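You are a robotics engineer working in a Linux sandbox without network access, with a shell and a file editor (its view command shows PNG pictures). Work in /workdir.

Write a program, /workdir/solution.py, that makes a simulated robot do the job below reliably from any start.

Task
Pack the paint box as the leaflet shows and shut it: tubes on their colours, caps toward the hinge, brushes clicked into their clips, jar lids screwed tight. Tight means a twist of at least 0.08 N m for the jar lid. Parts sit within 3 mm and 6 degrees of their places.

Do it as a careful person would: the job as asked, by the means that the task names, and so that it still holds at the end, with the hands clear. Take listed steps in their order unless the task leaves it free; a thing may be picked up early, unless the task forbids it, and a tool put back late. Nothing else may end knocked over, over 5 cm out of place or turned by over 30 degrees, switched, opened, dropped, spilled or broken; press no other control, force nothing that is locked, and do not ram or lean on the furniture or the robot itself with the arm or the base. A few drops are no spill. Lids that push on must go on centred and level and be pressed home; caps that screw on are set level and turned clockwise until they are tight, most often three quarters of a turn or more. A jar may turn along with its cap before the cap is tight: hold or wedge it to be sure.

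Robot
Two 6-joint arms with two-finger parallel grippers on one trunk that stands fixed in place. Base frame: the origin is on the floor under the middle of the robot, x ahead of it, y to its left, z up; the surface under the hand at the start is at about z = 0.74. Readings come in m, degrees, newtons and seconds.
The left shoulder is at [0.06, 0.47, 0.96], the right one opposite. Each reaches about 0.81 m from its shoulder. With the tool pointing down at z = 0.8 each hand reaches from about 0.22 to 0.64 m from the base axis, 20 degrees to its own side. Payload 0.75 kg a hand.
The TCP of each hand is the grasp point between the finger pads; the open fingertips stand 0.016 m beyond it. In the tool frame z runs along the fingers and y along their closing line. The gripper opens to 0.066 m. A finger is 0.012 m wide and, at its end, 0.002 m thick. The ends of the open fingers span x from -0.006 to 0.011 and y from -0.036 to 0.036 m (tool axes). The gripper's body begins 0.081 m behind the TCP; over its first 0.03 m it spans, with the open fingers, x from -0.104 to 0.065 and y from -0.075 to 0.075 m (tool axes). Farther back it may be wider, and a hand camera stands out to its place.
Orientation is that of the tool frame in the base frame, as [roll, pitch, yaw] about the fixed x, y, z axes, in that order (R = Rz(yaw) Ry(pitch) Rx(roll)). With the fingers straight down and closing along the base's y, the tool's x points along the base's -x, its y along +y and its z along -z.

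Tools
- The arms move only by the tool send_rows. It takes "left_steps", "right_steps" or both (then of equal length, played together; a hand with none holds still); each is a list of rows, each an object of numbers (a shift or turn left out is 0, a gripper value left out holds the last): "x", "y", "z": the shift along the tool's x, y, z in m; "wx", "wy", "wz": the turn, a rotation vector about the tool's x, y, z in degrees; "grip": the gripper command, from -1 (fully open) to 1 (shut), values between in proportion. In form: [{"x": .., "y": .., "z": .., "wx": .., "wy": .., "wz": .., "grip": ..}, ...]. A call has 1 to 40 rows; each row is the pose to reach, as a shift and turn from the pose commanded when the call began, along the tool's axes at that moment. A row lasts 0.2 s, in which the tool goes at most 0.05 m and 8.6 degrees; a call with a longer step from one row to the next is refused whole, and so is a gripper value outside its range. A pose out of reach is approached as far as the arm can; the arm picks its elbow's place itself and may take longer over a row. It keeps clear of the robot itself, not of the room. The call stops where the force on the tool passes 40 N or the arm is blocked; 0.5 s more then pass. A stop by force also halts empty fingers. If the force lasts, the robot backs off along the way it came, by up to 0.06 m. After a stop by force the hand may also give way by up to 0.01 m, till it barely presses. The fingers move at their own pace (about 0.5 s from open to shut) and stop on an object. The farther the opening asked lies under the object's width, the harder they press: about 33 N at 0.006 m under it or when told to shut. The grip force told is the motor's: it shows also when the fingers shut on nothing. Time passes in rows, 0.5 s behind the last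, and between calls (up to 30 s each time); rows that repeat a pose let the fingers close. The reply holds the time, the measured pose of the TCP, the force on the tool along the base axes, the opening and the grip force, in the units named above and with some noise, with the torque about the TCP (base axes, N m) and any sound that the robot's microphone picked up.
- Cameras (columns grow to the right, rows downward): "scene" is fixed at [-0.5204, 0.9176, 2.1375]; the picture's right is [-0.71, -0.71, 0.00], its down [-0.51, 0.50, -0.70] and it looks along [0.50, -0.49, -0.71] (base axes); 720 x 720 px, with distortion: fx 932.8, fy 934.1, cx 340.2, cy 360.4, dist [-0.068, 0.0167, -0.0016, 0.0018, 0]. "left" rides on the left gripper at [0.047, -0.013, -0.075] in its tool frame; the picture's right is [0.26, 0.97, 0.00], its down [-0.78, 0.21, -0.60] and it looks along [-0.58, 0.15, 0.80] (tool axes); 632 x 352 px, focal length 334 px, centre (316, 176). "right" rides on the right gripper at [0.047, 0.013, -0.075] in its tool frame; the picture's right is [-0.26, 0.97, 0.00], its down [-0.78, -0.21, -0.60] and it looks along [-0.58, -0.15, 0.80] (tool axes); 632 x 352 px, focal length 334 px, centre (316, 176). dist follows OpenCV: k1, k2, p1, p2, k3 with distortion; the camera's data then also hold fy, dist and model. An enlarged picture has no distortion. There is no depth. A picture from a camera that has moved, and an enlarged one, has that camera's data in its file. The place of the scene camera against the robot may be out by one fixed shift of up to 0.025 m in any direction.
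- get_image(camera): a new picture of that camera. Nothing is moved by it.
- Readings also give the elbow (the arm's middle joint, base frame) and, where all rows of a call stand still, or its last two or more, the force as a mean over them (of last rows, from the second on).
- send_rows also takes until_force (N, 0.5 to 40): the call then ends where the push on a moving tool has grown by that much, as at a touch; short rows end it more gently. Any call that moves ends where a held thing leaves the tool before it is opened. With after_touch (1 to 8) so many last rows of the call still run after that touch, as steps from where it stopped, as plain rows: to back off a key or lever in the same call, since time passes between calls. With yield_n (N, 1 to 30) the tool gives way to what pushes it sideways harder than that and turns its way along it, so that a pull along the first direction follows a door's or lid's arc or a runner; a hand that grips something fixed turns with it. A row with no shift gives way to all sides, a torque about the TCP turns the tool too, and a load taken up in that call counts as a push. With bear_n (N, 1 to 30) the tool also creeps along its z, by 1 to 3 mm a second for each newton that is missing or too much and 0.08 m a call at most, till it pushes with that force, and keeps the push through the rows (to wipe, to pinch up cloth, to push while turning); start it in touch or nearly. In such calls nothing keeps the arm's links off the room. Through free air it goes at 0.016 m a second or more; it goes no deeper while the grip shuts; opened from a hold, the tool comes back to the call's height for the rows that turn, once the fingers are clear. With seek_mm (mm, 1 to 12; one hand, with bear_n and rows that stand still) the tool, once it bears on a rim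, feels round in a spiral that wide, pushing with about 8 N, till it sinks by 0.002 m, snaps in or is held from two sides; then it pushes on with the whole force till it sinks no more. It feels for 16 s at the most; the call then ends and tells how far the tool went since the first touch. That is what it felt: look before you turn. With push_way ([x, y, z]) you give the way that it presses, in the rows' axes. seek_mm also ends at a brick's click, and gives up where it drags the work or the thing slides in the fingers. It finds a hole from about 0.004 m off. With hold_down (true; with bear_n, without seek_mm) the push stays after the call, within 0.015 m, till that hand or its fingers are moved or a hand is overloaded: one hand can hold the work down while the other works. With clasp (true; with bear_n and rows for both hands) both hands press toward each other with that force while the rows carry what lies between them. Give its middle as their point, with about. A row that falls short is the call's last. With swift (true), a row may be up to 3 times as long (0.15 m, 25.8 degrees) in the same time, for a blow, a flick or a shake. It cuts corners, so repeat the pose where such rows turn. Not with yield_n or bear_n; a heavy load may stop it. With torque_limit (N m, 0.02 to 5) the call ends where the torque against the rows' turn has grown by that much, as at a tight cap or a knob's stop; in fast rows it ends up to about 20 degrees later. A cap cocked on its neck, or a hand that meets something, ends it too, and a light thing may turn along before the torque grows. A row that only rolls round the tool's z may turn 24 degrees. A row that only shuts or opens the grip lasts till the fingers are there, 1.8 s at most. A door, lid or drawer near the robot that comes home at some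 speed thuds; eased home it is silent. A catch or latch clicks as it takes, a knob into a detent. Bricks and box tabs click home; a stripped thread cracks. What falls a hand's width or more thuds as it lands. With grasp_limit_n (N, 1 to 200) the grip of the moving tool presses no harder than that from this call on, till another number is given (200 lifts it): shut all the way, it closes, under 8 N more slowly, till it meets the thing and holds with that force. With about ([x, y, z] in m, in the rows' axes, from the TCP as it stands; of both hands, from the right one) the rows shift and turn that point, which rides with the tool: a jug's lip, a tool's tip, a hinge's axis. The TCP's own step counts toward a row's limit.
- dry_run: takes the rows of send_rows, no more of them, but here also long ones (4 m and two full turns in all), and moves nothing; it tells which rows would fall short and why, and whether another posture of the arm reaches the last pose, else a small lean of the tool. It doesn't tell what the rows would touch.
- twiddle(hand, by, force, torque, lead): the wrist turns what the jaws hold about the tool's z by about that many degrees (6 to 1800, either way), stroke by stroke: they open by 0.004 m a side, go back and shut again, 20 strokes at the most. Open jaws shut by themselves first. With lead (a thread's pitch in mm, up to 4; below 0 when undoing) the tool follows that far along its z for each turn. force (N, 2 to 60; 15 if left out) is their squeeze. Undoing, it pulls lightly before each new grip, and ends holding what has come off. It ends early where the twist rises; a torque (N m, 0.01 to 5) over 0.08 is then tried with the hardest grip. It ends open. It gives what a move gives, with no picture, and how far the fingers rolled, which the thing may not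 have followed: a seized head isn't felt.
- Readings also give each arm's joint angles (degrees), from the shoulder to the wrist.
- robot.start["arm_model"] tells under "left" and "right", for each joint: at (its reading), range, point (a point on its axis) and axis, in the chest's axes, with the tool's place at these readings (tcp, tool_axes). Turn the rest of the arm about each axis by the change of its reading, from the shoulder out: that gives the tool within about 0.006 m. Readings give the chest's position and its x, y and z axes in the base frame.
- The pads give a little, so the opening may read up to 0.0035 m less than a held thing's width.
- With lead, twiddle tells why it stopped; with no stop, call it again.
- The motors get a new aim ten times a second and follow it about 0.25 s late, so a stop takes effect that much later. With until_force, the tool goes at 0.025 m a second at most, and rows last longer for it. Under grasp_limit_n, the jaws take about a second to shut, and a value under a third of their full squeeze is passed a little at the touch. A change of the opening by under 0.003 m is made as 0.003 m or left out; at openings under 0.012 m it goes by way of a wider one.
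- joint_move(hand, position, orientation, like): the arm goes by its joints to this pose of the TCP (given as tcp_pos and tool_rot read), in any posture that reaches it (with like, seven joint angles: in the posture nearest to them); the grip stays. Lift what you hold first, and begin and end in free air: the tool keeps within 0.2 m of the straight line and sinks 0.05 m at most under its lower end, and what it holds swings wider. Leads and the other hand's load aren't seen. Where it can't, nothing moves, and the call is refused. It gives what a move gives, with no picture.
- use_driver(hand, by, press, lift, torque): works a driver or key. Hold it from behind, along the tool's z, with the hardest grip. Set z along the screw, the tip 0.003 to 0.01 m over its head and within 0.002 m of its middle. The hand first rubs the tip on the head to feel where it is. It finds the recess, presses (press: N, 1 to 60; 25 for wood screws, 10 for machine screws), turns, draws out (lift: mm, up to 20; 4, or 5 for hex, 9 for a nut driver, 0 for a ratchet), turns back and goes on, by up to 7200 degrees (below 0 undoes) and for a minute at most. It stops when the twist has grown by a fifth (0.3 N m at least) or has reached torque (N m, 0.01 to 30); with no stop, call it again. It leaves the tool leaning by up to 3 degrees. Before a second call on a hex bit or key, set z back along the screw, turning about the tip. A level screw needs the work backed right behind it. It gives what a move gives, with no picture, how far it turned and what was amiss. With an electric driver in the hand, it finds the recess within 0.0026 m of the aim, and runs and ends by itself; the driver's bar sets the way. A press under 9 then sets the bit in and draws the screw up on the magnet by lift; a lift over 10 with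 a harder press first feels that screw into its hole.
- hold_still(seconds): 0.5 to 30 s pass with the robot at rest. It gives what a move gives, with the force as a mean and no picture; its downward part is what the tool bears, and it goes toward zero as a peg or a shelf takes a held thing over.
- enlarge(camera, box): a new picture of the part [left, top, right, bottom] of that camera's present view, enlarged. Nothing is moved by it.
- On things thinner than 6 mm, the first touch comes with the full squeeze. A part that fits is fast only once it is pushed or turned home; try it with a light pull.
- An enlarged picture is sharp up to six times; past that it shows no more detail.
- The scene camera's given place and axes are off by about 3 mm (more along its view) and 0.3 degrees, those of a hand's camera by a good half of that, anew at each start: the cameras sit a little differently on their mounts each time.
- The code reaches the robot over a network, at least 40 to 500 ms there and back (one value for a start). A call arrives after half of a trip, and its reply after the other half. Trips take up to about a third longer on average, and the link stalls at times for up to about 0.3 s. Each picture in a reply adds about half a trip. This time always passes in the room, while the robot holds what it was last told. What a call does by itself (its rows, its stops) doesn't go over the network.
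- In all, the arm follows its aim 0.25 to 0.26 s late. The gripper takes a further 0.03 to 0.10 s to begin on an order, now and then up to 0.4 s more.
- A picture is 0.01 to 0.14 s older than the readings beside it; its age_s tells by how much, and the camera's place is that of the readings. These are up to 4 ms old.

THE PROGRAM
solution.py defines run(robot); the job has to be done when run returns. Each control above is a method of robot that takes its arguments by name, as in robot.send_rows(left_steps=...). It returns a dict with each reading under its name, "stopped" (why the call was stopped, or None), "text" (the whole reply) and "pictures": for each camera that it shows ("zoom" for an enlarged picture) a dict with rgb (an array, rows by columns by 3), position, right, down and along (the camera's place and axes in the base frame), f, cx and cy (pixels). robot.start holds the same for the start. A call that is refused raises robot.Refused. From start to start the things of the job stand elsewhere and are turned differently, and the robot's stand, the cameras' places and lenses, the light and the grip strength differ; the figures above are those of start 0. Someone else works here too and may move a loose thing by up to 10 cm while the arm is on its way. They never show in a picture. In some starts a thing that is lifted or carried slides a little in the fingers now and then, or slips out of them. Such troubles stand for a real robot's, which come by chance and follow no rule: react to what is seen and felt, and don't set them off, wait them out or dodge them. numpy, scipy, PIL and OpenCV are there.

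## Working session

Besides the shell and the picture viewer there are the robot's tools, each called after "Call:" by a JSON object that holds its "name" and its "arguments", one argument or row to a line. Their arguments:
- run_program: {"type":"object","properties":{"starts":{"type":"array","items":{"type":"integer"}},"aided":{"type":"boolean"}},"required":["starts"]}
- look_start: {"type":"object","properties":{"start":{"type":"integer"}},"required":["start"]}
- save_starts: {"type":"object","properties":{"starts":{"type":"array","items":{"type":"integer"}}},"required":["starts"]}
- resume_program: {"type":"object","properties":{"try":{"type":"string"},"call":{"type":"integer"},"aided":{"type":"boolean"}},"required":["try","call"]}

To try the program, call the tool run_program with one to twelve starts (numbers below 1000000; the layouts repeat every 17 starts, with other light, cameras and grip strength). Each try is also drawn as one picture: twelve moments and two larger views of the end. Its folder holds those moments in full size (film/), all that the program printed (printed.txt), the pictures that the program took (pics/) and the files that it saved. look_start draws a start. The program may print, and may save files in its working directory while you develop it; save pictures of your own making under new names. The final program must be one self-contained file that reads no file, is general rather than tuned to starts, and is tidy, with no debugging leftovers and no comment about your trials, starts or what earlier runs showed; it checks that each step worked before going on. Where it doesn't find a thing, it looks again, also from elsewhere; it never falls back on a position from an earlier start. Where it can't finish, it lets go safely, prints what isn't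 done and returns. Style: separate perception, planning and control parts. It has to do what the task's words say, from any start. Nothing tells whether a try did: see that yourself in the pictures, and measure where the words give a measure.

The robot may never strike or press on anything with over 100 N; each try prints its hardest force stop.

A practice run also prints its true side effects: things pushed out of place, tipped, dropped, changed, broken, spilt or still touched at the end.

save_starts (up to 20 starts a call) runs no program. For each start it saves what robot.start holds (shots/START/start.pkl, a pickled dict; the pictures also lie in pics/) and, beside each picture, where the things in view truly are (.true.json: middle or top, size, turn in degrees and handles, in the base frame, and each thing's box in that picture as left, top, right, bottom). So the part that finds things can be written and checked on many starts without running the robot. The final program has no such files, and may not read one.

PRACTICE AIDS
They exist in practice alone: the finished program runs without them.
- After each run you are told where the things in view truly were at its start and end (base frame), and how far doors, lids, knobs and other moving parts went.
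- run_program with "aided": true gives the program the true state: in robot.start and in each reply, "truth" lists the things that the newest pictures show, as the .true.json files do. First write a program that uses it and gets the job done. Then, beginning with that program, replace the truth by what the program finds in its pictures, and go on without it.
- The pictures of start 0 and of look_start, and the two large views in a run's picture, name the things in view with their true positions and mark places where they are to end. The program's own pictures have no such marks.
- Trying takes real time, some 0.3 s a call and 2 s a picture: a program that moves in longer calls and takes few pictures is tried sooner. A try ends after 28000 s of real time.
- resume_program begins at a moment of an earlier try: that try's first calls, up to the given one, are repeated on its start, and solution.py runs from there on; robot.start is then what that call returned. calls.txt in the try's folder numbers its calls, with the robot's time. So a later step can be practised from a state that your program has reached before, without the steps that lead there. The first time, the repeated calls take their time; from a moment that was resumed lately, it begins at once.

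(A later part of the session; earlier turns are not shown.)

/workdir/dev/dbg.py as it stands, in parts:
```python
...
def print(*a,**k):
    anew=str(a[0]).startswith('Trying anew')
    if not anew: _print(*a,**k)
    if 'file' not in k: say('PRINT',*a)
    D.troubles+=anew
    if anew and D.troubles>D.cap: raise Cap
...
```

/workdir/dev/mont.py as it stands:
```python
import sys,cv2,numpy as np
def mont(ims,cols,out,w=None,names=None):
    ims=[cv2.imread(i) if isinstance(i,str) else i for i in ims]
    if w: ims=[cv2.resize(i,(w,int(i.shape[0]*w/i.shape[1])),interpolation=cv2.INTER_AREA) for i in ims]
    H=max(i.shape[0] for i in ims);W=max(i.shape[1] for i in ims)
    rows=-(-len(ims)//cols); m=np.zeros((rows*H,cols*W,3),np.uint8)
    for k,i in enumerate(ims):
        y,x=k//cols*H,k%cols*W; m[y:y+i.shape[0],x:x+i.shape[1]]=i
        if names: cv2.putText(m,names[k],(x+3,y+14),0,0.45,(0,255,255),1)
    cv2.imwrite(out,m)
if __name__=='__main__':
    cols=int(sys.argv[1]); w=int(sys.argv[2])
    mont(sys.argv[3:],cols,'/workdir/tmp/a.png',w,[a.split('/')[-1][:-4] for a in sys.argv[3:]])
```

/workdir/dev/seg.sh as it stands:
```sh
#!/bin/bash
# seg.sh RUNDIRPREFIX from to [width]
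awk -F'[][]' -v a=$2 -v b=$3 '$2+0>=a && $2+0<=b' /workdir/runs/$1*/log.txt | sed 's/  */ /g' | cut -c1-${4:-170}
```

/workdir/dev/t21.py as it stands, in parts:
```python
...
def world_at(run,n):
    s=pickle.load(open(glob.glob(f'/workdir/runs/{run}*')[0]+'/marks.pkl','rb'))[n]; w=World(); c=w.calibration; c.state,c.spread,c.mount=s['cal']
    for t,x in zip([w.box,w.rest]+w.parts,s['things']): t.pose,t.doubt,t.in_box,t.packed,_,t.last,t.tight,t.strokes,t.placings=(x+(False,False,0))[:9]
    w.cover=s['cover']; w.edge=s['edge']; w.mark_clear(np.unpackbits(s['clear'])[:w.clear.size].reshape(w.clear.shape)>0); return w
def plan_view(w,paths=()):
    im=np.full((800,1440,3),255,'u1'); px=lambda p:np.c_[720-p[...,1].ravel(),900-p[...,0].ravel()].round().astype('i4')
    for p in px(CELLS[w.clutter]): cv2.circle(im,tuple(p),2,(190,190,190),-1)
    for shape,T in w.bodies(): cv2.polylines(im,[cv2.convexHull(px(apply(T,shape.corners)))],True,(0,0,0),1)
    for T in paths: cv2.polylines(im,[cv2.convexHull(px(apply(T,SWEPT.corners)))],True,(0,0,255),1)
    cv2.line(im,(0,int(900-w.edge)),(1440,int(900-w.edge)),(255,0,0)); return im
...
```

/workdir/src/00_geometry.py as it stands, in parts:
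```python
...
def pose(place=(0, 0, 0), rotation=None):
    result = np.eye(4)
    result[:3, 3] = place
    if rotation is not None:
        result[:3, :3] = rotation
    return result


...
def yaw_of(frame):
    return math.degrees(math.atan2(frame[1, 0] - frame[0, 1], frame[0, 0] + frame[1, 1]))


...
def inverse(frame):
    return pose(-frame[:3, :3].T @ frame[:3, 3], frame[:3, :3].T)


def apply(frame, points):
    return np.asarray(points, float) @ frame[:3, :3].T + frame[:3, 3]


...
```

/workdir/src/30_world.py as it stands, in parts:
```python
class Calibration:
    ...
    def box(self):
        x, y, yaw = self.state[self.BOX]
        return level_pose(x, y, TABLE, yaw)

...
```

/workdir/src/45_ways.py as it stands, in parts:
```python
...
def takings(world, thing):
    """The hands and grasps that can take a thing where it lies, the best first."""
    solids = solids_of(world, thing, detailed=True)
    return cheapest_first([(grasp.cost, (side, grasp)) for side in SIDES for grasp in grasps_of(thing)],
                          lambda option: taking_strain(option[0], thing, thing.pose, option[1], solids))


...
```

Call:
{"name": "run_program", "arguments": {
  "starts": [26,31,32,33,18,23,19,17,20,22,25,29],
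  "aided": true
}}

```text
start 26: the program ran to its end; ended at 1582 s after 898 calls; force stops 0; side effects: none; picture: runs/041_start26/film.png
truly, at the start (base frame, m): paint box middle [0.544, 0.07, 0.758], turned 87.0 degrees; white paint tube middle [0.653, 0.32, 0.749], turned 78.0 degrees; yellow paint tube middle [0.374, 0.274, 0.749], turned 82.0 degrees; orange paint tube middle [0.536, 0.319, 0.749], turned 125.0 degrees; red paint tube middle [0.55, 0.517, 0.749], turned -119.0 degrees; purple paint tube middle [0.367, 0.511, 0.749], turned 135.0 degrees; blue paint tube middle [0.372, 0.356, 0.749], turned 96.0 degrees; green paint tube middle [0.506, 0.427, 0.749], turned 96.0 degrees; wax jar middle [0.324, -0.18, 0.758], turned 148.0 degrees; wax jar middle [0.59, -0.365, 0.758], turned 107.0 degrees; tack tin middle [0.368, -0.316, 0.759], turned 117.0 degrees; red paint brush middle [0.492, -0.252, 0.756], turned -8.0 degrees; blue paint brush middle [0.502, -0.186, 0.756], turned -8.0 degrees; black paint brush middle [0.497, -0.219, 0.757], turned -8.0 degrees; jar lid middle [0.348, -0.248, 0.745], turned 91.0 degrees; jar lid middle [0.363, -0.397, 0.745], turned 45.0 degrees
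truly, at the end (base frame, m): paint box middle [0.386, 0.043, 0.758], turned -91.0 degrees; white paint tube middle [0.348, 0.168, 0.757], turned -91.0 degrees; yellow paint tube middle [0.349, 0.136, 0.757], turned -91.0 degrees; orange paint tube middle [0.348, 0.102, 0.757], turned -91.0 degrees; red paint tube middle [0.346, 0.071, 0.757], turned -91.0 degrees; purple paint tube middle [0.346, 0.035, 0.757], turned -92.0 degrees; blue paint tube middle [0.345, 0.004, 0.757], turned -91.0 degrees; green paint tube middle [0.345, -0.029, 0.757], turned -91.0 degrees; red paint brush middle [0.423, 0.069, 0.765], turned -91.0 degrees; blue paint brush middle [0.45, 0.069, 0.766], turned -91.0 degrees; black paint brush middle [0.477, 0.068, 0.766], turned -91.0 degrees
The paint box is packed and shut.
calls 898 pics 226 real 2195 cpu 186 sim 1582.2

start 31: the program ran to its end; ended at 551 s after 280 calls; force stops 0; side effects: none; picture: runs/041_start31/film.png
truly, at the start (base frame, m): paint box middle [0.523, 0.049, 0.758], turned 9.0 degrees; white paint tube middle [0.433, 0.314, 0.749], turned -47.0 degrees; yellow paint tube middle [0.421, 0.417, 0.749], turned -62.0 degrees; orange paint tube middle [0.548, 0.412, 0.749], turned -2.0 degrees; red paint tube middle [0.318, 0.266, 0.749], turned -91.0 degrees; purple paint tube middle [0.322, 0.394, 0.749], turned -7.0 degrees; blue paint tube middle [0.576, 0.258, 0.749], turned 48.0 degrees; green paint tube middle [0.508, 0.536, 0.749], turned -74.0 degrees; wax jar middle [0.265, -0.326, 0.758], turned 134.0 degrees; wax jar middle [0.655, -0.219, 0.758], turned 136.0 degrees; tack tin middle [0.634, -0.145, 0.759], turned 87.0 degrees; red paint brush middle [0.456, -0.217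, 0.756], turned 11.0 degrees; blue paint brush middle [0.443, -0.151, 0.756], turned 11.0 degrees; black paint brush middle [0.45, -0.184, 0.757], turned 11.0 degrees; jar lid middle [0.327, -0.327, 0.745], turned 62.0 degrees; jar lid middle [0.276, -0.207, 0.745], turned 174.0 degrees
truly, at the end (base frame, m): paint box middle [0.354, 0.124, 0.758], turned -87.0 degrees; white paint tube middle [0.308, 0.247, 0.757], turned -88.0 degrees; yellow paint tube middle [0.31, 0.214, 0.757], turned -88.0 degrees; orange paint tube middle [0.311, 0.181, 0.757], turned -87.0 degrees; red paint tube middle [0.312, 0.149, 0.757], turned -87.0 degrees; purple paint tube middle [0.314, 0.115, 0.757], turned -87.0 degrees; blue paint tube middle [0.576, 0.258, 0.749], turned 48.0 degrees; green paint tube middle [0.317, 0.05, 0.757], turned -88.0 degrees; wax jar middle [0.265, -0.326, 0.758], turned 134.0 degrees; wax jar middle [0.655, -0.219, 0.758], turned 136.0 degrees; tack tin middle [0.634, -0.145, 0.759], turned 87.0 degrees; red paint brush middle [0.456, -0.217, 0.756], turned 11.0 degrees; blue paint brush middle [0.443, -0.151, 0.756], turned 11.0 degrees; black paint brush middle [0.45, -0.184, 0.757], turned 11.0 degrees; jar lid middle [0.327, -0.327, 0.745], turned 62.0 degrees; jar lid middle [0.276, -0.207, 0.745], turned 174.0 degrees
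CAPPED
calls 280 pics 94 real 942 cpu 115 sim 550.9

start 32: the program ran to its end; ended at 1300 s after 742 calls; force stops 1, the hardest at 41 N; side effects: none; picture: runs/041_start32/film.png
truly, at the start (base frame, m): paint box middle [0.44, 0.064, 0.758], turned -98.0 degrees; white paint tube middle [0.274, 0.561, 0.749], turned 100.0 degrees; yellow paint tube middle [0.485, 0.294, 0.749], turned -119.0 degrees; orange paint tube middle [0.59, 0.442, 0.749], turned -125.0 degrees; purple paint tube middle [0.459, 0.507, 0.749], turned 158.0 degrees; blue paint tube middle [0.381, 0.379, 0.749], turned -10.0 degrees; green paint tube middle [0.269, 0.38, 0.749], turned 62.0 degrees; wax jar middle [0.416, -0.326, 0.758], turned 147.0 degrees; wax jar middle [0.244, -0.26, 0.758], turned 27.0 degrees; tack tin middle [0.552, -0.393, 0.759], turned -65.0 degrees; red paint brush middle [0.462, -0.242, 0.756], turned -13.0 degrees; blue paint brush middle [0.477, -0.177, 0.756], turned -13.0 degrees; black paint brush middle [0.469, -0.209, 0.757], turned -13.0 degrees; jar lid middle [0.503, -0.324, 0.745], turned -30.0 degrees; jar lid middle [0.372, -0.192, 0.745], turned -61.0 degrees; paint box lid middle [0.608, 0.04, 0.879], turned to 105.0 degrees (shut 0.0, open 105.0)
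truly, at the end (base frame, m): paint box middle [0.342, 0.05, 0.758], turned -91.0 degrees; white paint tube middle [0.303, 0.176, 0.757], turned -90.0 degrees; yellow paint tube middle [0.301, 0.143, 0.757], turned -91.0 degrees; orange paint tube middle [0.302, 0.11, 0.757], turned -91.0 degrees; red paint tube middle [0.301, 0.077, 0.757], turned -91.0 degrees; purple paint tube middle [0.301, 0.043, 0.757], turned -91.0 degrees; blue paint tube middle [0.3, 0.011, 0.757], turned -91.0 degrees; green paint tube middle [0.301, -0.022, 0.757], turned -91.0 degrees; red paint brush middle [0.379, 0.077, 0.765], turned -91.0 degrees; blue paint brush middle [0.406, 0.077, 0.766], turned -91.0 degrees; black paint brush middle [0.433, 0.076, 0.766], turned -91.0 degrees
truly, parts that move: paint box lid turns from 0 (shut) to 105 (open) degrees: 105 at the start, 105 to 105 on the way, 105 at the end
The paint box is packed and shut.
calls 742 pics 188 real 1887 cpu 157 sim 1299.6

start 33: the program ran to its end; ended at 1401 s after 682 calls; force stops 0; side effects: none; picture: runs/041_start33/film.png
truly, at the start (base frame, m): paint box middle [0.407, -0.025, 0.758], turned 178.0 degrees; white paint tube middle [0.292, 0.309, 0.749], turned 78.0 degrees; yellow paint tube middle [0.262, 0.241, 0.749], turned -84.0 degrees; orange paint tube middle [0.453, 0.308, 0.749], turned -80.0 degrees; red paint tube middle [0.269, 0.164, 0.749], turned 131.0 degrees; purple paint tube middle [0.277, 0.414, 0.749], turned 43.0 degrees; blue paint tube middle [0.413, 0.19, 0.749], turned 9.0 degrees; green paint tube middle [0.601, 0.396, 0.749], turned -58.0 degrees; wax jar middle [0.255, -0.36, 0.758], turned -21.0 degrees; wax jar middle [0.487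, -0.33, 0.758], turned 17.0 degrees; tack tin middle [0.518, -0.505, 0.759], turned 7.0 degrees; red paint brush middle [0.352, -0.277, 0.756], turned 4.0 degrees; blue paint brush middle [0.347, -0.21, 0.756], turned 4.0 degrees; black paint brush middle [0.349, -0.244, 0.757], turned 4.0 degrees; jar lid middle [0.257, -0.533, 0.745], turned 153.0 degrees; jar lid middle [0.348, -0.454, 0.745], turned 29.0 degrees
truly, at the end (base frame, m): paint box middle [0.358, 0.04, 0.758], turned -90.0 degrees; white paint tube middle [0.318, 0.164, 0.757], turned -90.0 degrees; yellow paint tube middle [0.318, 0.133, 0.757], turned -90.0 degrees; orange paint tube middle [0.319, 0.099, 0.757], turned -90.0 degrees; red paint tube middle [0.319, 0.065, 0.757], turned -90.0 degrees; purple paint tube middle [0.318, 0.034, 0.757], turned -91.0 degrees; blue paint tube middle [0.317, 0.0, 0.757], turned -90.0 degrees; green paint tube middle [0.318, -0.034, 0.757], turned -90.0 degrees; wax jar middle [0.301, -0.078, 0.766], turned -90.0 degrees; wax jar middle [0.354, -0.077, 0.766], turned -90.0 degrees; tack tin middle [0.424, -0.078, 0.767], turned 90.0 degrees; red paint brush middle [0.395, 0.067, 0.765], turned -90.0 degrees; blue paint brush middle [0.422, 0.066, 0.766], turned -90.0 degrees; black paint brush middle [0.449, 0.066, 0.766], turned -90.0 degrees; jar lid middle [0.354, -0.077, 0.782], turned 64.0 degrees; jar lid middle [0.301, -0.078, 0.782], turned -61.0 degrees
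The paint box is packed and shut.
calls 682 pics 193 real 1984 cpu 223 sim 1400.4

start 18: the program ran to its end; ended at 610 s after 310 calls; force stops 0; side effects: none; picture: runs/041_start18/film.png
truly, at the start (base frame, m): paint box middle [0.458, -0.034, 0.758], turned -91.0 degrees; white paint tube middle [0.454, 0.2, 0.749], turned 114.0 degrees; yellow paint tube middle [0.374, 0.326, 0.749], turned -65.0 degrees; orange paint tube middle [0.65, 0.211, 0.749], turned -82.0 degrees; red paint tube middle [0.31, 0.172, 0.749], turned 110.0 degrees; purple paint tube middle [0.266, 0.345, 0.749], turned -173.0 degrees; blue paint tube middle [0.565, 0.317, 0.749], turned 6.0 degrees; green paint tube middle [0.413, 0.438, 0.749], turned 150.0 degrees; wax jar middle [0.521, -0.437, 0.758], turned -165.0 degrees; wax jar middle [0.636, -0.438, 0.758], turned -164.0 degrees; tack tin middle [0.628, -0.279, 0.759], turned 94.0 degrees; red paint brush middle [0.359, -0.293, 0.756], turned 2.0 degrees; blue paint brush middle [0.357, -0.226, 0.756], turned 2.0 degrees; black paint brush middle [0.358, -0.26, 0.757], turned 2.0 degrees; jar lid middle [0.57, -0.34, 0.745], turned -37.0 degrees; jar lid middle [0.385, -0.472, 0.745], turned -45.0 degrees
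truly, at the end (base frame, m): paint box middle [0.362, 0.037, 0.758], turned -91.0 degrees; yellow paint tube middle [0.322, 0.132, 0.757], turned -90.0 degrees; orange paint tube middle [0.324, 0.098, 0.757], turned -89.0 degrees; red paint tube middle [0.32, 0.065, 0.757], turned -91.0 degrees; purple paint tube middle [0.323, 0.031, 0.757], turned -92.0 degrees; blue paint tube middle [0.321, -0.002, 0.757], turned -91.0 degrees; green paint tube middle [0.322, -0.036, 0.757], turned -91.0 degrees; wax jar middle [0.521, -0.437, 0.758], turned -165.0 degrees; wax jar middle [0.636, -0.438, 0.758], turned -164.0 degrees; tack tin middle [0.628, -0.279, 0.759], turned 94.0 degrees; red paint brush middle [0.359, -0.293, 0.756], turned 2.0 degrees; blue paint brush middle [0.357, -0.226, 0.756], turned 2.0 degrees; black paint brush middle [0.358, -0.26, 0.757], turned 2.0 degrees; jar lid middle [0.57, -0.34, 0.745], turned -37.0 degrees; jar lid middle [0.385, -0.472, 0.745], turned -45.0 degrees; paint box lid middle [0.531, 0.034, 0.879], turned to 105.0 degrees (shut 0.0, open 105.0)
truly, parts that move: paint box lid turns from 0 (shut) to 105 (open) degrees: 105 at the start, 105 to 105 on the way, 105 at the end
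CAPPED
calls 310 pics 99 real 1003 cpu 132 sim 609.6

start 23: the program ran to its end; ended at 1608 s after 819 calls; force stops 0; side effects: none; picture: runs/041_start23/film.png
truly, at the start (base frame, m): paint box middle [0.526, -0.043, 0.758], turned 91.0 degrees; white paint tube middle [0.485, 0.179, 0.749], turned 145.0 degrees; yellow paint tube middle [0.268, 0.076, 0.749], turned 176.0 degrees; orange paint tube middle [0.679, 0.295, 0.749], turned 105.0 degrees; red paint tube middle [0.317, 0.188, 0.749], turned 111.0 degrees; purple paint tube middle [0.406, 0.473, 0.749], turned 7.0 degrees; blue paint tube middle [0.492, 0.297, 0.749], turned -136.0 degrees; green paint tube middle [0.335, 0.346, 0.749], turned -71.0 degrees; wax jar middle [0.386, -0.562, 0.758], turned 105.0 degrees; wax jar middle [0.513, -0.474, 0.758], turned -96.0 degrees; tack tin middle [0.511, -0.403, 0.759], turned -52.0 degrees; red paint brush middle [0.515, -0.321, 0.756], turned -10.0 degrees; blue paint brush middle [0.526, -0.255, 0.756], turned -10.0 degrees; black paint brush middle [0.521, -0.288, 0.757], turned -10.0 degrees; jar lid middle [0.279, -0.157, 0.745], turned -76.0 degrees; jar lid middle [0.37, -0.348, 0.745], turned -89.0 degrees
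truly, at the end (base frame, m): paint box middle [0.357, 0.035, 0.758], turned -94.0 degrees; white paint tube middle [0.327, 0.162, 0.757], turned -94.0 degrees; yellow paint tube middle [0.325, 0.131, 0.757], turned -94.0 degrees; orange paint tube middle [0.322, 0.098, 0.757], turned -94.0 degrees; red paint tube middle [0.32, 0.064, 0.757], turned -94.0 degrees; purple paint tube middle [0.317, 0.031, 0.757], turned -94.0 degrees; blue paint tube middle [0.313, -0.002, 0.757], turned -94.0 degrees; green paint tube middle [0.311, -0.037, 0.757], turned -95.0 degrees; wax jar middle [0.346, -0.081, 0.766], turned -95.0 degrees; tack tin middle [0.415, -0.086, 0.767], turned 86.0 degrees; red paint brush middle [0.396, 0.06, 0.765], turned -94.0 degrees; blue paint brush middle [0.422, 0.058, 0.766], turned -94.0 degrees; black paint brush middle [0.449, 0.056, 0.766], turned -94.0 degrees; jar lid middle [0.346, -0.081, 0.782], turned -171.0 degrees
The paint box is packed and shut.
calls 819 pics 214 real 2226 cpu 194 sim 1608.0

start 19: the program ran to its end; ended at 1361 s after 733 calls; force stops 0; side effects: none; picture: runs/041_start19/film.png
truly, at the start (base frame, m): paint box middle [0.492, 0.014, 0.758], turned -91.0 degrees; white paint tube middle [0.585, 0.222, 0.749], turned -119.0 degrees; yellow paint tube middle [0.324, 0.115, 0.749], turned 4.0 degrees; orange paint tube middle [0.686, 0.346, 0.749], turned 108.0 degrees; red paint tube middle [0.382, 0.478, 0.749], turned 142.0 degrees; purple paint tube middle [0.483, 0.471, 0.749], turned 180.0 degrees; blue paint tube middle [0.537, 0.325, 0.749], turned -44.0 degrees; green paint tube middle [0.373, 0.323, 0.749], turned -7.0 degrees; wax jar middle [0.442, -0.361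, 0.758], turned -59.0 degrees; wax jar middle [0.434, -0.492, 0.758], turned -81.0 degrees; tack tin middle [0.574, -0.333, 0.759], turned -95.0 degrees; red paint brush middle [0.546, -0.252, 0.756], turned -1.0 degrees; blue paint brush middle [0.548, -0.185, 0.756], turned -1.0 degrees; black paint brush middle [0.547, -0.219, 0.757], turned -1.0 degrees; jar lid middle [0.432, -0.43, 0.745], turned 159.0 degrees; jar lid middle [0.51, -0.51, 0.745], turned 77.0 degrees
truly, at the end (base frame, m): paint box middle [0.385, 0.051, 0.758], turned -90.0 degrees; white paint tube middle [0.345, 0.176, 0.757], turned -90.0 degrees; yellow paint tube middle [0.345, 0.144, 0.757], turned -90.0 degrees; orange paint tube middle [0.347, 0.11, 0.757], turned -90.0 degrees; red paint tube middle [0.345, 0.077, 0.757], turned -90.0 degrees; purple paint tube middle [0.346, 0.045, 0.757], turned -91.0 degrees; blue paint tube middle [0.345, 0.012, 0.757], turned -90.0 degrees; green paint tube middle [0.346, -0.022, 0.757], turned -91.0 degrees; red paint brush middle [0.422, 0.078, 0.765], turned -90.0 degrees; blue paint brush middle [0.449, 0.078, 0.766], turned -90.0 degrees; black paint brush middle [0.476, 0.078, 0.766], turned -90.0 degrees
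The paint box is packed and shut.
calls 733 pics 187 real 1880 cpu 142 sim 1361.0

start 17: the program ran to its end; ended at 1279 s after 676 calls; force stops 0; side effects: none; picture: runs/041_start17/film.png
truly, at the start (base frame, m): paint box middle [0.456, 0.005, 0.758], turned -85.0 degrees; white paint tube middle [0.344, 0.23, 0.749], turned -82.0 degrees; yellow paint tube middle [0.417, 0.464, 0.749], turned -140.0 degrees; orange paint tube middle [0.328, 0.295, 0.749], turned -104.0 degrees; red paint tube middle [0.486, 0.217, 0.749], turned 64.0 degrees; purple paint tube middle [0.286, 0.435, 0.749], turned -111.0 degrees; blue paint tube middle [0.657, 0.185, 0.749], turned -137.0 degrees; green paint tube middle [0.656, 0.316, 0.749], turned 27.0 degrees; wax jar middle [0.578, -0.452, 0.758], turned 82.0 degrees; wax jar middle [0.283, -0.132, 0.758], turned 108.0 degrees; tack tin middle [0.275, -0.285, 0.759], turned -4.0 degrees; red paint brush middle [0.435, -0.259, 0.756], turned 0.0 degrees; blue paint brush middle [0.435, -0.192, 0.756], turned 0.0 degrees; black paint brush middle [0.435, -0.225, 0.757], turned 0.0 degrees; jar lid middle [0.592, -0.242, 0.745], turned -50.0 degrees; jar lid middle [0.398, -0.336, 0.745], turned 125.0 degrees
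truly, at the end (base frame, m): paint box middle [0.358, 0.025, 0.758], turned -89.0 degrees; white paint tube middle [0.316, 0.149, 0.757], turned -89.0 degrees; yellow paint tube middle [0.317, 0.116, 0.757], turned -89.0 degrees; orange paint tube middle [0.316, 0.084, 0.757], turned -89.0 degrees; red paint tube middle [0.316, 0.051, 0.757], turned -89.0 degrees; purple paint tube middle [0.317, 0.018, 0.757], turned -89.0 degrees; blue paint tube middle [0.317, -0.017, 0.757], turned -90.0 degrees; green paint tube middle [0.319, -0.048, 0.757], turned -90.0 degrees; wax jar middle [0.304, -0.093, 0.766], turned 0.0 degrees; wax jar middle [0.357, -0.092, 0.766], turned 0.0 degrees; red paint brush middle [0.394, 0.053, 0.765], turned -89.0 degrees; blue paint brush middle [0.421, 0.054, 0.766], turned -89.0 degrees; black paint brush middle [0.448, 0.054, 0.766], turned -89.0 degrees; jar lid middle [0.304, -0.093, 0.782], turned -95.0 degrees; jar lid middle [0.357, -0.092, 0.782], turned 35.0 degrees
truly, parts that move: paint box lid turns from 0 (shut) to 105 (open) degrees: 105 at the start, 105 to 105 on the way, 105 at the end
The paint box is packed and shut.
calls 676 pics 166 real 1803 cpu 150 sim 1278.7

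start 20: the program ran to its end; ended at 2236 s after 873 calls; force stops 0; side effects: none; picture: runs/041_start20/film.png
truly, at the start (base frame, m): paint box middle [0.561, -0.004, 0.758], turned -173.0 degrees; white paint tube middle [0.458, 0.234, 0.749], turned 89.0 degrees; yellow paint tube middle [0.554, 0.323, 0.749], turned -40.0 degrees; orange paint tube middle [0.596, 0.493, 0.749], turned -97.0 degrees; red paint tube middle [0.314, -0.095, 0.749], turned 165.0 degrees; purple paint tube middle [0.41, 0.369, 0.749], turned 103.0 degrees; blue paint tube middle [0.308, 0.095, 0.749], turned -151.0 degrees; green paint tube middle [0.331, 0.276, 0.749], turned -134.0 degrees; wax jar middle [0.485, -0.438, 0.758], turned -57.0 degrees; wax jar middle [0.549, -0.436, 0.758], turned 127.0 degrees; tack tin middle [0.293, -0.447, 0.759], turned -173.0 degrees; red paint brush middle [0.422, -0.303, 0.756], turned 8.0 degrees; blue paint brush middle [0.413, -0.236, 0.756], turned 8.0 degrees; black paint brush middle [0.418, -0.269, 0.757], turned 8.0 degrees; jar lid middle [0.585, -0.326, 0.745], turned 90.0 degrees; jar lid middle [0.266, -0.325, 0.745], turned -40.0 degrees
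truly, at the end (base frame, m): paint box middle [0.361, 0.055, 0.758], turned -95.0 degrees; white paint tube middle [0.332, 0.182, 0.757], turned -95.0 degrees; yellow paint tube middle [0.329, 0.149, 0.757], turned -95.0 degrees; orange paint tube middle [0.324, 0.118, 0.757], turned -94.0 degrees; red paint tube middle [0.324, 0.084, 0.757], turned -95.0 degrees; purple paint tube middle [0.32, 0.052, 0.757], turned -96.0 degrees; blue paint tube middle [0.317, 0.018, 0.757], turned -94.0 degrees; green paint tube middle [0.315, -0.014, 0.757], turned -95.0 degrees; wax jar middle [0.347, -0.062, 0.766], turned 175.0 degrees; tack tin middle [0.417, -0.067, 0.767], turned -95.0 degrees; red paint brush middle [0.4, 0.079, 0.765], turned -95.0 degrees; blue paint brush middle [0.427, 0.077, 0.766], turned -95.0 degrees; black paint brush middle [0.454, 0.074, 0.766], turned -95.0 degrees; jar lid middle [0.347, -0.062, 0.782], turned 40.0 degrees
truly, parts that move: paint box lid turns from 0 (shut) to 105 (open) degrees: 105 at the start, 105 to 105 on the way, 105 at the end
The paint box is packed and shut.
calls 873 pics 242 real 2759 cpu 274 sim 2235.5

start 22: the program ran to its end; ended at 1628 s after 893 calls; force stops 1, the hardest at 40 N; side effects: none; picture: runs/041_start22/film.png
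truly, at the start (base frame, m): paint box middle [0.577, 0.017, 0.758], turned 1.0 degrees; white paint tube middle [0.412, 0.216, 0.749], turned 100.0 degrees; yellow paint tube middle [0.282, 0.181, 0.749], turned 171.0 degrees; orange paint tube middle [0.572, 0.386, 0.749], turned 87.0 degrees; red paint tube middle [0.369, 0.29, 0.749], turned -59.0 degrees; purple paint tube middle [0.481, 0.502, 0.749], turned 37.0 degrees; green paint tube middle [0.373, 0.39, 0.749], turned -52.0 degrees; wax jar middle [0.353, -0.377, 0.758], turned 18.0 degrees; wax jar middle [0.514, -0.483, 0.758], turned 159.0 degrees; tack tin middle [0.539, -0.358, 0.759], turned 46.0 degrees; red paint brush middle [0.369, -0.254, 0.756], turned -6.0 degrees; blue paint brush middle [0.376, -0.187, 0.756], turned -6.0 degrees; black paint brush middle [0.373, -0.221, 0.757], turned -6.0 degrees; jar lid middle [0.44, -0.521, 0.745], turned 172.0 degrees; jar lid middle [0.519, -0.285, 0.745], turned -13.0 degrees; paint box lid middle [0.575, 0.186, 0.879], turned to 105.0 degrees (shut 0.0, open 105.0)
truly, at the end (base frame, m): paint box middle [0.346, 0.05, 0.758], turned -89.0 degrees; white paint tube middle [0.303, 0.172, 0.757], turned -89.0 degrees; yellow paint tube middle [0.305, 0.139, 0.757], turned -89.0 degrees; orange paint tube middle [0.304, 0.109, 0.757], turned -88.0 degrees; red paint tube middle [0.305, 0.075, 0.757], turned -89.0 degrees; purple paint tube middle [0.306, 0.041, 0.757], turned -89.0 degrees; blue paint tube middle [0.308, 0.008, 0.757], turned -89.0 degrees; green paint tube middle [0.307, -0.024, 0.757], turned -89.0 degrees; wax jar middle [0.293, -0.069, 0.766], turned -88.0 degrees; wax jar middle [0.346, -0.067, 0.766], turned 89.0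 degrees; tack tin middle [0.416, -0.065, 0.767], turned 91.0 degrees; red paint brush middle [0.383, 0.078, 0.765], turned -88.0 degrees; blue paint brush middle [0.41, 0.078, 0.766], turned -89.0 degrees; black paint brush middle [0.437, 0.079, 0.766], turned -89.0 degrees; jar lid middle [0.293, -0.069, 0.782], turned 129.0 degrees; jar lid middle [0.346, -0.067, 0.782], turned -104.0 degrees
truly, parts that move: paint box lid turns from 0 (shut) to 105 (open) degrees: 105 at the start, 105 to 105 on the way, 105 at the end
The paint box is packed and shut.
calls 893 pics 238 real 2287 cpu 220 sim 1628.1

start 25: the program ran to its end; ended at 1959 s after 943 calls; force stops 0; side effects: none; picture: runs/041_start25/film.png
truly, at the start (base frame, m): paint box middle [0.58, -0.046, 0.758], turned 88.0 degrees; white paint tube middle [0.722, 0.221, 0.749], turned -164.0 degrees; yellow paint tube middle [0.61, 0.169, 0.749], turned 74.0 degrees; orange paint tube middle [0.534, 0.252, 0.749], turned 105.0 degrees; red paint tube middle [0.461, 0.178, 0.749], turned -67.0 degrees; purple paint tube middle [0.411, 0.293, 0.749], turned 21.0 degrees; blue paint tube middle [0.618, 0.398, 0.749], turned 66.0 degrees; green paint tube middle [0.401, 0.509, 0.749], turned 5.0 degrees; wax jar middle [0.556, -0.399, 0.758], turned 11.0 degrees; wax jar middle [0.563, -0.577, 0.758], turned 100.0 degrees; tack tin middle [0.657, -0.386, 0.759], turned 111.0 degrees; red paint brush middle [0.522, -0.332, 0.756], turned -1.0 degrees; blue paint brush middle [0.524, -0.265, 0.756], turned -1.0 degrees; black paint brush middle [0.523, -0.299, 0.757], turned -1.0 degrees; jar lid middle [0.506, -0.482, 0.745], turned 149.0 degrees; jar lid middle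 [0.403, -0.544, 0.745], turned 32.0 degrees
truly, at the end (base frame, m): paint box middle [0.432, 0.037, 0.758], turned -88.0 degrees; red paint tube middle [0.392, 0.061, 0.757], turned -88.0 degrees; purple paint tube middle [0.392, 0.028, 0.757], turned -88.0 degrees; blue paint tube middle [0.393, -0.003, 0.757], turned -87.0 degrees; green paint tube middle [0.392, -0.036, 0.757], turned -87.0 degrees; red paint brush middle [0.468, 0.065, 0.765], turned -88.0 degrees; blue paint brush middle [0.495, 0.066, 0.766], turned -88.0 degrees; black paint brush middle [0.522, 0.067, 0.766], turned -88.0 degrees
The paint box is packed and shut.
calls 943 pics 239 real 2601 cpu 184 sim 1957.9

start 29: the program ran to its end; ended at 1329 s after 701 calls; force stops 0; side effects: none; picture: runs/041_start29/film.png
truly, at the start (base frame, m): paint box middle [0.365, 0.074, 0.758], turned -88.0 degrees; white paint tube middle [0.475, 0.276, 0.749], turned 85.0 degrees; yellow paint tube middle [0.418, 0.38, 0.749], turned 34.0 degrees; orange paint tube middle [0.67, 0.205, 0.749], turned 138.0 degrees; purple paint tube middle [0.316, 0.284, 0.749], turned 91.0 degrees; blue paint tube middle [0.37, 0.542, 0.749], turned 99.0 degrees; green paint tube middle [0.27, 0.489, 0.749], turned 177.0 degrees; wax jar middle [0.538, -0.27, 0.758], turned -81.0 degrees; wax jar middle [0.32, -0.278, 0.758], turned -111.0 degrees; tack tin middle [0.412, -0.335, 0.759], turned 166.0 degrees; red paint brush middle [0.397, -0.199, 0.756], turned 9.0 degrees; blue paint brush middle [0.386, -0.133, 0.756], turned 9.0 degrees; black paint brush middle [0.392, -0.166, 0.757], turned 9.0 degrees; jar lid middle [0.285, -0.334, 0.745], turned 3.0 degrees;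 jar lid middle [0.241, -0.255, 0.745], turned 28.0 degrees; paint box lid middle [0.534, 0.082, 0.879], turned to 105.0 degrees (shut 0.0, open 105.0)
truly, at the end (base frame, m): paint box middle [0.364, 0.075, 0.758], turned -88.0 degrees; white paint tube middle [0.321, 0.198, 0.757], turned -88.0 degrees; yellow paint tube middle [0.322, 0.164, 0.757], turned -88.0 degrees; orange paint tube middle [0.322, 0.132, 0.757], turned -88.0 degrees; red paint tube middle [0.324, 0.099, 0.757], turned -88.0 degrees; purple paint tube middle [0.324, 0.066, 0.757], turned -88.0 degrees; blue paint tube middle [0.326, 0.033, 0.757], turned -88.0 degrees; green paint tube middle [0.329, -0.001, 0.757], turned -88.0 degrees; red paint brush middle [0.4, 0.103, 0.765], turned -88.0 degrees; blue paint brush middle [0.427, 0.104, 0.766], turned -88.0 degrees; black paint brush middle [0.454, 0.105, 0.766], turned -88.0 degrees
truly, parts that move: paint box lid turns from 0 (shut) to 105 (open) degrees: 105 at the start, 105 to 105 on the way, 105 at the end
The paint box is packed and shut.
calls 701 pics 170 real 1840 cpu 160 sim 1328.9
```

```bash
cd /workdir && for r in runs/041_*; do echo "== $r"; grep -h "PRINT" $r/log.txt | cut -c1-150; done
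```

```text
== runs/041_start17
[676] PRINT The paint box is packed and shut.
[676] PRINT calls 676 pics 166 real 1803 cpu 150 sim 1278.7
== runs/041_start18
[44] PRINT Trying anew: the white tube is not where it was.
[104] PRINT Trying anew: there is no way to move the white tube.
[107] PRINT Trying anew: there is no way to move the white tube.
[110] PRINT Trying anew: there is no way to move the white tube.
[301] PRINT Trying anew: there is no way to move the white tube.
[304] PRINT Trying anew: there is no way to move the white tube.
[307] PRINT Trying anew: there is no way to move the white tube.
[310] PRINT Trying anew: there is no way to move the white tube.
[310] PRINT CAPPED
[310] PRINT calls 310 pics 99 real 1003 cpu 132 sim 609.6
== runs/041_start19
[733] PRINT The paint box is packed and shut.
[733] PRINT calls 733 pics 187 real 1880 cpu 142 sim 1361.0
== runs/041_start20
[210] PRINT Trying anew: the orange tube is not in the hand.
[259] PRINT Trying anew: the orange tube is not in the hand.
[304] PRINT Trying anew: the orange tube is not in the hand.
[873] PRINT The paint box is packed and shut.
[873] PRINT calls 873 pics 242 real 2759 cpu 274 sim 2235.5
== runs/041_start22
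[250] PRINT Trying anew: the arm has no free way.
[253] PRINT Trying anew: the arm has no free way.
[297] PRINT Trying anew: the blue tube is not in the hand.
[334] PRINT Trying anew: the blue tube lies otherwise than planned.
[626] PRINT Trying anew: the jar has turned in the fingers.
[875] PRINT Trying anew: no hand finds the box.
[893] PRINT The paint box is packed and shut.
[893] PRINT calls 893 pics 238 real 2287 cpu 220 sim 1628.1
== runs/041_start23
[819] PRINT The paint box is packed and shut.
[819] PRINT calls 819 pics 214 real 2226 cpu 194 sim 1608.0
== runs/041_start25
[640] PRINT Trying anew: the jar has turned in the fingers.
[943] PRINT The paint box is packed and shut.
[943] PRINT calls 943 pics 239 real 2601 cpu 184 sim 1957.9
== runs/041_start26
[41] PRINT Trying anew: the robot's body is in the way.
[49] PRINT Trying anew: the robot's body is in the way.
[898] PRINT The paint box is packed and shut.
[898] PRINT calls 898 pics 226 real 2195 cpu 186 sim 1582.2
== runs/041_start29
[701] PRINT The paint box is packed and shut.
[701] PRINT calls 701 pics 170 real 1840 cpu 160 sim 1328.9
== runs/041_start31
[60] PRINT Trying anew: a pose was out of reach.
[237] PRINT Trying anew: there is no way to move the blue tube.
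[240] PRINT Trying anew: there is no way to move the blue tube.
[243] PRINT Trying anew: there is no way to move the blue tube.
[246] PRINT Trying anew: there is no way to move the blue tube.
[274] PRINT Trying anew: there is no way to move the blue tube.
[277] PRINT Trying anew: there is no way to move the blue tube.
[280] PRINT Trying anew: there is no way to move the blue tube.
[280] PRINT CAPPED
[280] PRINT calls 280 pics 94 real 942 cpu 115 sim 550.9
== runs/041_start32
[91] PRINT Trying anew: a pose was out of reach.
[445] PRINT Trying anew: the tin is not where it was.
[742] PRINT The paint box is packed and shut.
[742] PRINT calls 742 pics 188 real 1887 cpu 157 sim 1299.6
== runs/041_start33
[76] PRINT Trying anew: the blue tube is not where it was.
[666] PRINT Trying anew: no hand finds the box.
[682] PRINT The paint box is packed and shut.
[682] PRINT calls 682 pics 193 real 1984 cpu 223 sim 1400.4
```

```bash
cd /workdir && dev/seg.sh 041_start18 38 112 170 | grep -v "boxfit\|settled" | head -70; echo; dev/seg.sh 041_start31 54 66 200 | head -30;  dev/seg.sh 041_start31 232 240 200 | head
```

```text
[42] surveyed edge 236.0 box [472.5 -38.4] white tube:12 yellow tube:12 orange tube:14 red tube:12 purple tube:12 blue tube:12 green tube:12 red brush:12 blue brush:12 bl
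[42] ===== pack white tube 0 t=172 real=373
[42] aside white tube
[42] take white tube left [458.1 196.9 749.3] tilt 0 [-36. 41. 88. 0. 52. 120.]
[44] NO white tube sup 0.18 n 121 col 0.35 sh 0.69 [472.5 162. 750.5] err [-32.5 -14. 0.5 -13.7] 2 -3.932457307023803
[44] PRINT Trying anew: the white tube is not where it was.
[44] recover "solution.py", line 2438, in set_aside self.take(way) ~~~~~~~~~^^^^^ File "solution.py", line 2865, in g r=f(s,*a,**k) File "solution.py", line 2384, in take
[47] ===== pack white tube 1 t=187 real=405
[47] aside red tube
[47] take red tube left [312.7 170.2 749.3] tilt 0 [-51. 29. 112. 0. 40. 108.]
[49] ok red tube sup 0.94 n 174 col 0.76 sh 0.52 [315.6 169.5 749.2] err [ 5.6 -2.5 0.2 -0. ] 0 -7.4007714810271805
[53] ok red tube sup 0.96 n 226 col 0.80 sh 0.59 [315.4 169.6 749.2] err [ 5.4 -2.4 0.2 -0.1] 0 -5.252731104368058
[56] grip 0.0 -> 20.7
[59] held 0.97 243 [-0.5 0.2 0.7 0. 0. 0.1] est [-291.6 16.8 35.9 32. ] true [-291.7 17.6 36.5 32. ] tilt 0
[62] grip 26.7 -> 26.9
[63] released [-290.7 18.6 -8.5 31. ] tilt 0
[66] ok red tube sup 0.96 n 169 col 0.79 sh 0.51 [448.4 279.6 749.2] err [ 6.4 -3.4 0.2 -0.1] 0 4.692327211657145
[66] drag right [ 7. -16. 10.5] 4 [370. 40.] -90
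[79] grip 0.0 -> 35.8
[81] box moved [457.6 -30.3]
[83] box moved [439.6 -15.3]
[85] box moved [409.4 8.8]
[87] box moved [385.7 27.4]
[89] box moved [380.8 34.6]
[93] box moved [376.3 32.7]
[95] grip 51.0 -> 50.7
[97] dragged [376.3 32.7] -91
[104] aside white tube
[104] PRINT Trying anew: there is no way to move the white tube.
[104] recover Traceback (most recent call last): File "solution.py", line 2546, in attempt if step(*arguments, count): ~~~~^^^^^^^^^^^^^^^^^^^ File "solution.py", line 28
[107] ===== pack white tube 2 t=291 real=575
[107] aside white tube
[107] PRINT Trying anew: there is no way to move the white tube.
[107] recover Traceback (most recent call last): File "solution.py", line 2546, in attempt if step(*arguments, count): ~~~~^^^^^^^^^^^^^^^^^^^ File "solution.py", line 28
[110] ===== pack white tube 3 t=296 real=583
[110] aside white tube
[110] PRINT Trying anew: there is no way to move the white tube.
[110] recover Traceback (most recent call last): File "solution.py", line 2546, in attempt if step(*arguments, count): ~~~~^^^^^^^^^^^^^^^^^^^ File "solution.py", line 28

[56] ok white tube sup 0.99 n 121 col 0.82 sh 0.54 [329.7 480. 749.3] err [ 3.7 -0. 0.3 0.1] 0 2.8514114949141045
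[56] aside red tube
[57] ! dry_run ['left hand would fall short: row 6 (row 6: joint 6 at its end (1 is at the shoulder); short by 0.021 m and 79.0 degrees; no clear posture reaches the last pose from here; it does with 
[57] take red tube left [321. 264.2 749.3] tilt 25 [-52. 22. 134. 60. 27. 76.]
[59] ok red tube sup 0.99 n 207 col 0.79 sh 0.82 [319.9 265.3 749.3] err [ 1.9 -0.7 0.3 -0.3] 0 None
[60] ! send_rows ["left hand out of reach, approached as far as the arm can: row 3 (row 3: the arm would meet the robot's body; short by 0.007 m and 0.0 degrees)"]
[60] PRINT Trying anew: a pose was out of reach.
[60] recover File "solution.py", line 2112, in move return self.follow(path, step=max(step, 25), **options) ~~~~~~~~~~~^^^^^^^^^^^^^^^^^^^^^^^^^^^^^^^^^^^^^ File "solution.py", line 2096, in follow re
[61] grip 40.9 -> 40.8
[65] boxfit None 0.94 513 [-0.2 -0. 0.9 -0.3 -0.4 0.4] err [ 0.6 -2.5 0.9 0. ]
[65] ===== pack white tube 1 t=214 real=420
[65] aside red tube
[65] take red tube left [319.9 265.3 749.3] tilt 16 [-28. 21. 130. -35. 26. 4.]
[232] settled [-0.8 0.3 -0.6] 0.3
[232] lowered True [-0.8 0.3 -0.3]
[233] grip 26.8 -> 25.1
[234] released [-0.1 -0.3 -0.5 0. ] tilt 0
[237] boxfit left 0.96 504 [-0.1 -0.2 -0.2 0. -0. 0.1] err [ 1.5 -0.4 -0.2 -0.7]
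[237] ok purple tube sup 0.94 n 222 col 0.86 sh 0.85 [315.3 115.3 757.4] err [ 1.3 0.3 0.4 -0.8] 0 9.267126232503276
[237] packed purple tube True (array([-0.2, -0.5, -0.1, -0.1]), 0) true [-0.1 -0.3 -0.5 0. ] tilt 0
[237] ===== pack blue tube 0 t=480 real=832
[237] aside blue tube
[237] PRINT Trying anew: there is no way to move the blue tube.
```

```bash
cd /workdir && cat dev/t21.py dev/t25.py dev/base.py | head -120
```

```text
# plan view of a run's world at a mark
exec(open('/workdir/dev/replay.py').read())
def world_at(run,n):
    s=pickle.load(open(glob.glob(f'/workdir/runs/{run}*')[0]+'/marks.pkl','rb'))[n]; w=World(); c=w.calibration; c.state,c.spread,c.mount=s['cal']
    for t,x in zip([w.box,w.rest]+w.parts,s['things']): t.pose,t.doubt,t.in_box,t.packed,_,t.last,t.tight,t.strokes,t.placings=(x+(False,False,0))[:9]
    w.cover=s['cover']; w.edge=s['edge']; w.mark_clear(np.unpackbits(s['clear'])[:w.clear.size].reshape(w.clear.shape)>0); return w
def plan_view(w,paths=()):
    im=np.full((800,1440,3),255,'u1'); px=lambda p:np.c_[720-p[...,1].ravel(),900-p[...,0].ravel()].round().astype('i4')
    for p in px(CELLS[w.clutter]): cv2.circle(im,tuple(p),2,(190,190,190),-1)
    for shape,T in w.bodies(): cv2.polylines(im,[cv2.convexHull(px(apply(T,shape.corners)))],True,(0,0,0),1)
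    for T in paths: cv2.polylines(im,[cv2.convexHull(px(apply(T,SWEPT.corners)))],True,(0,0,255),1)
    cv2.line(im,(0,int(900-w.edge)),(1440,int(900-w.edge)),(255,0,0)); return im
if __name__=='__main__':
    w=world_at(sys.argv[1],int(sys.argv[2])); t=time.time(); P=box_paths(w); print(len(P),time.time()-t,[(round(p.cost,1),len(p.poses),p.usable,list(map(str,p.in_way))) for p in P[:3]])
    cv2.imwrite('/workdir/tmp/a.png',cv2.resize(plan_view(w,P[0].poses[:P[0].usable] if P else ()),None,fx=.75,fy=.75,interpolation=cv2.INTER_AREA))
# ideal play-through of the planning from a mark: box moves, set-asides, ways to seats, routes
src=open('/workdir/dev/t21.py').read().split("if __name__")[0]; exec(src)
def routed(w,side,tool,opening):
    try: route(side,np.array(PARKING[0],float)*(OUTWARD[side],1,1,1,1,1),joints_at(side,tool),hand_balls(opening),solids_of(w)); return ''
    except Trouble: return ' NO-ROUTE'
def aside(w,part,path):
    way=next(ways_aside(w,part,path),None)
    if way is None: print('   NO WAY ASIDE',part); return False
    print('   aside',part,way.side,part.pose[:2,3].round(),'->',way.goal[:2,3],routed(w,way.side,backed(part.pose@way.grasp.tool,BACK),way.grasp.opening)); w.put(part,way.goal,3); return True
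def play(w,seats=True):
    for _ in range(16):
        if is_handy(w): break
        t=time.time(); way,path,in_way=plan_drag(w)
        if not any(aside(w,p,path) for p in in_way):
            print('   drag',way.side,apply(way.grasp.tool,PAD).round(),'tilt %.0f'%angle_between(way.grasp.tool[:3,2],-Z),len(way.goal),'of',len(path)-1,way.goal[-1][:2,3].round(),round(yaw_of(way.goal[-1])),'footing %.0f'%min(footing(w,p) for p in way.goal),'%.0fs'%(time.time()-t),routed(w,way.side,backed(w.box.pose@way.grasp.tool,BACK),way.grasp.opening))
            w.put_box(way.goal[-1]); w.mark_clear(footprint_distance(OPEN_BOX,w.box.pose,CELLS)<20)
    for part in w.parts*seats:
        if part.pose is None: print('   missing',part); continue
        for k in range(3):
            way=next(ways_to_seat(w,part),None)
            if way is not None:
                r=routed(w,way.side,backed(part.pose@way.grasp.tool,BACK),way.grasp.opening)
                if r: print('   ',part,r)
                w.put(part,w.box.pose@way.goal,3)
                if part.kind=='brush':
                    side,tool=plan_touch(w,part.seat[:3,3]+Z*BRUSH_RADIUS[part.colour],(90,270),{**{s:np.array(PARKING[0],float)*(OUTWARD[s],1,1,1,1,1) for s in SIDES},way.side:joints_at(way.side,backed(part.pose@way.grasp.tool,BACK))},part); print('   ',part,way.side,'press',side,'%.0f'%angle_between(tool[:3,2],-Z),routed(w,side,backed(w.box.pose@tool,40),0))
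                break
            if not aside(w,part,[w.box.pose]): break
if __name__=='__main__':
    for a in sys.argv[1:]:
        run,n=(a.split(':')+[None])[:2]; ms=sorted(pickle.load(open(glob.glob(f'/workdir/runs/{run}*')[0]+'/marks.pkl','rb')))
        w=world_at(run,int(n) if n else ms[1]); print(a,w.box.pose[:2,3].round(),round(yaw_of(w.box.pose)),'edge',w.edge)
        try: play(w)
        except Trouble as e: print('   TROUBLE',e)
import glob,json,pickle,sys,time,os
sys.path.insert(0,'/workdir/dev')
from mont import mont
def use(*names):
    for n in names:
        f=glob.glob(f'/workdir/src/{n}*.py')[0]; exec(compile(open(f).read(),f,'exec'),globals())
def raw(path):
    c=json.load(open(path[:-4]+'.json')); c['rgb']=cv2.imread(path)[...,::-1].copy(); return c
def campose(c): return pose(np.array(c['position'])*1e3,Rotation.from_matrix(np.c_[c['right'],c['down'],c['along']]).as_matrix())
def toolof(st,s): return pose(np.array(st[s+'_tcp_pos'])*1e3,Rotation.from_euler('xyz',st[s+'_tool_rot'],degrees=True).as_matrix())
use('00')
np.set_printoptions(precision=2,suppress=True,linewidth=170)
def shape_of(name):
    w=name.split()
    if w[-1]=='tube': return SH.setdefault(name,None) or SH.__setitem__(name,tube_shape(w[0])) or SH[name]
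    if w[-1]=='brush': return SH.setdefault(name,None) or SH.__setitem__(name,brush_shape(w[0])) or SH[name]
    return {'wax jar':JAR,'tack tin':TIN,'jar lid':LID,'paint box':BOX}[name]
SH={}
def tpose(t):
    T=level_pose(*np.array(t['centre'])*1e3,t['yaw']); return T@pose((0,10.7,-18)) if t['name']=='paint box' else T
def truth(s):
    T={}
    for c in('scene','left','right'):
        for t in json.load(open(f'/workdir/shots/{s}/pics/000_{c}.true.json'))['things']:
            if 'size' in t: T[t['name'],tuple(t['centre'])]=t
    return list(T.values())
def draw(v,fits=(),k=1,mask=True):
    im=np.clip(v.rgb*v.gain,0,255).astype('u1')[...,::-1].copy()
    if k!=1: im=cv2.resize(im,None,fx=k,fy=k,interpolation=cv2.INTER_CUBIC)
    if mask: cv2.drawContours(im,[c*k for c in cv2.findContours(v.free,cv2.RETR_LIST,1)[0]],-1,(255,0,255),1)
    for shape,T,others in fits:
        for u in v.project(apply(T,outline_of(v,shape,T,others).points)): cv2.circle(im,tuple(np.round(((u+.5)*k-.5)*16).astype(int)),10,(0,255,0),-1,16,4)
    return im
```

```bash
cd /workdir && python3 - <<'EOF'
exec(open('/workdir/dev/t21.py').read().split("if __name__")[0])
ims=[]
for run,n,i in(('041_start18',107,0),('041_start31',237,5)):
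    w=world_at(run,n); t=w.parts[i]; print(t,t.pose[:3,3],yaw_of(t.pose),'in box frame',apply(inverse(w.box.pose),t.pose[:3,3]),yaw_of(inverse(w.box.pose)@t.pose),len(list(itertools.islice(takings(w,t),5))))
    ims.append(plan_view(w)[100:720,150:1100])
cv2.imwrite('tmp/a.png',cv2.resize(np.vstack(ims),None,fx=.8,fy=.8,interpolation=cv2.INTER_AREA))
EOF
```

```text
white tube [547.31 161.3  749.31] 65.4065326536004 in box frame [-132.48  166.77    9.31] 156.97346384613965 0
blue tube [579.86 255.86 749.3 ] 48.24516544719082 in box frame [-123.3   218.54    9.3 ] 136.00232453706641 0
```

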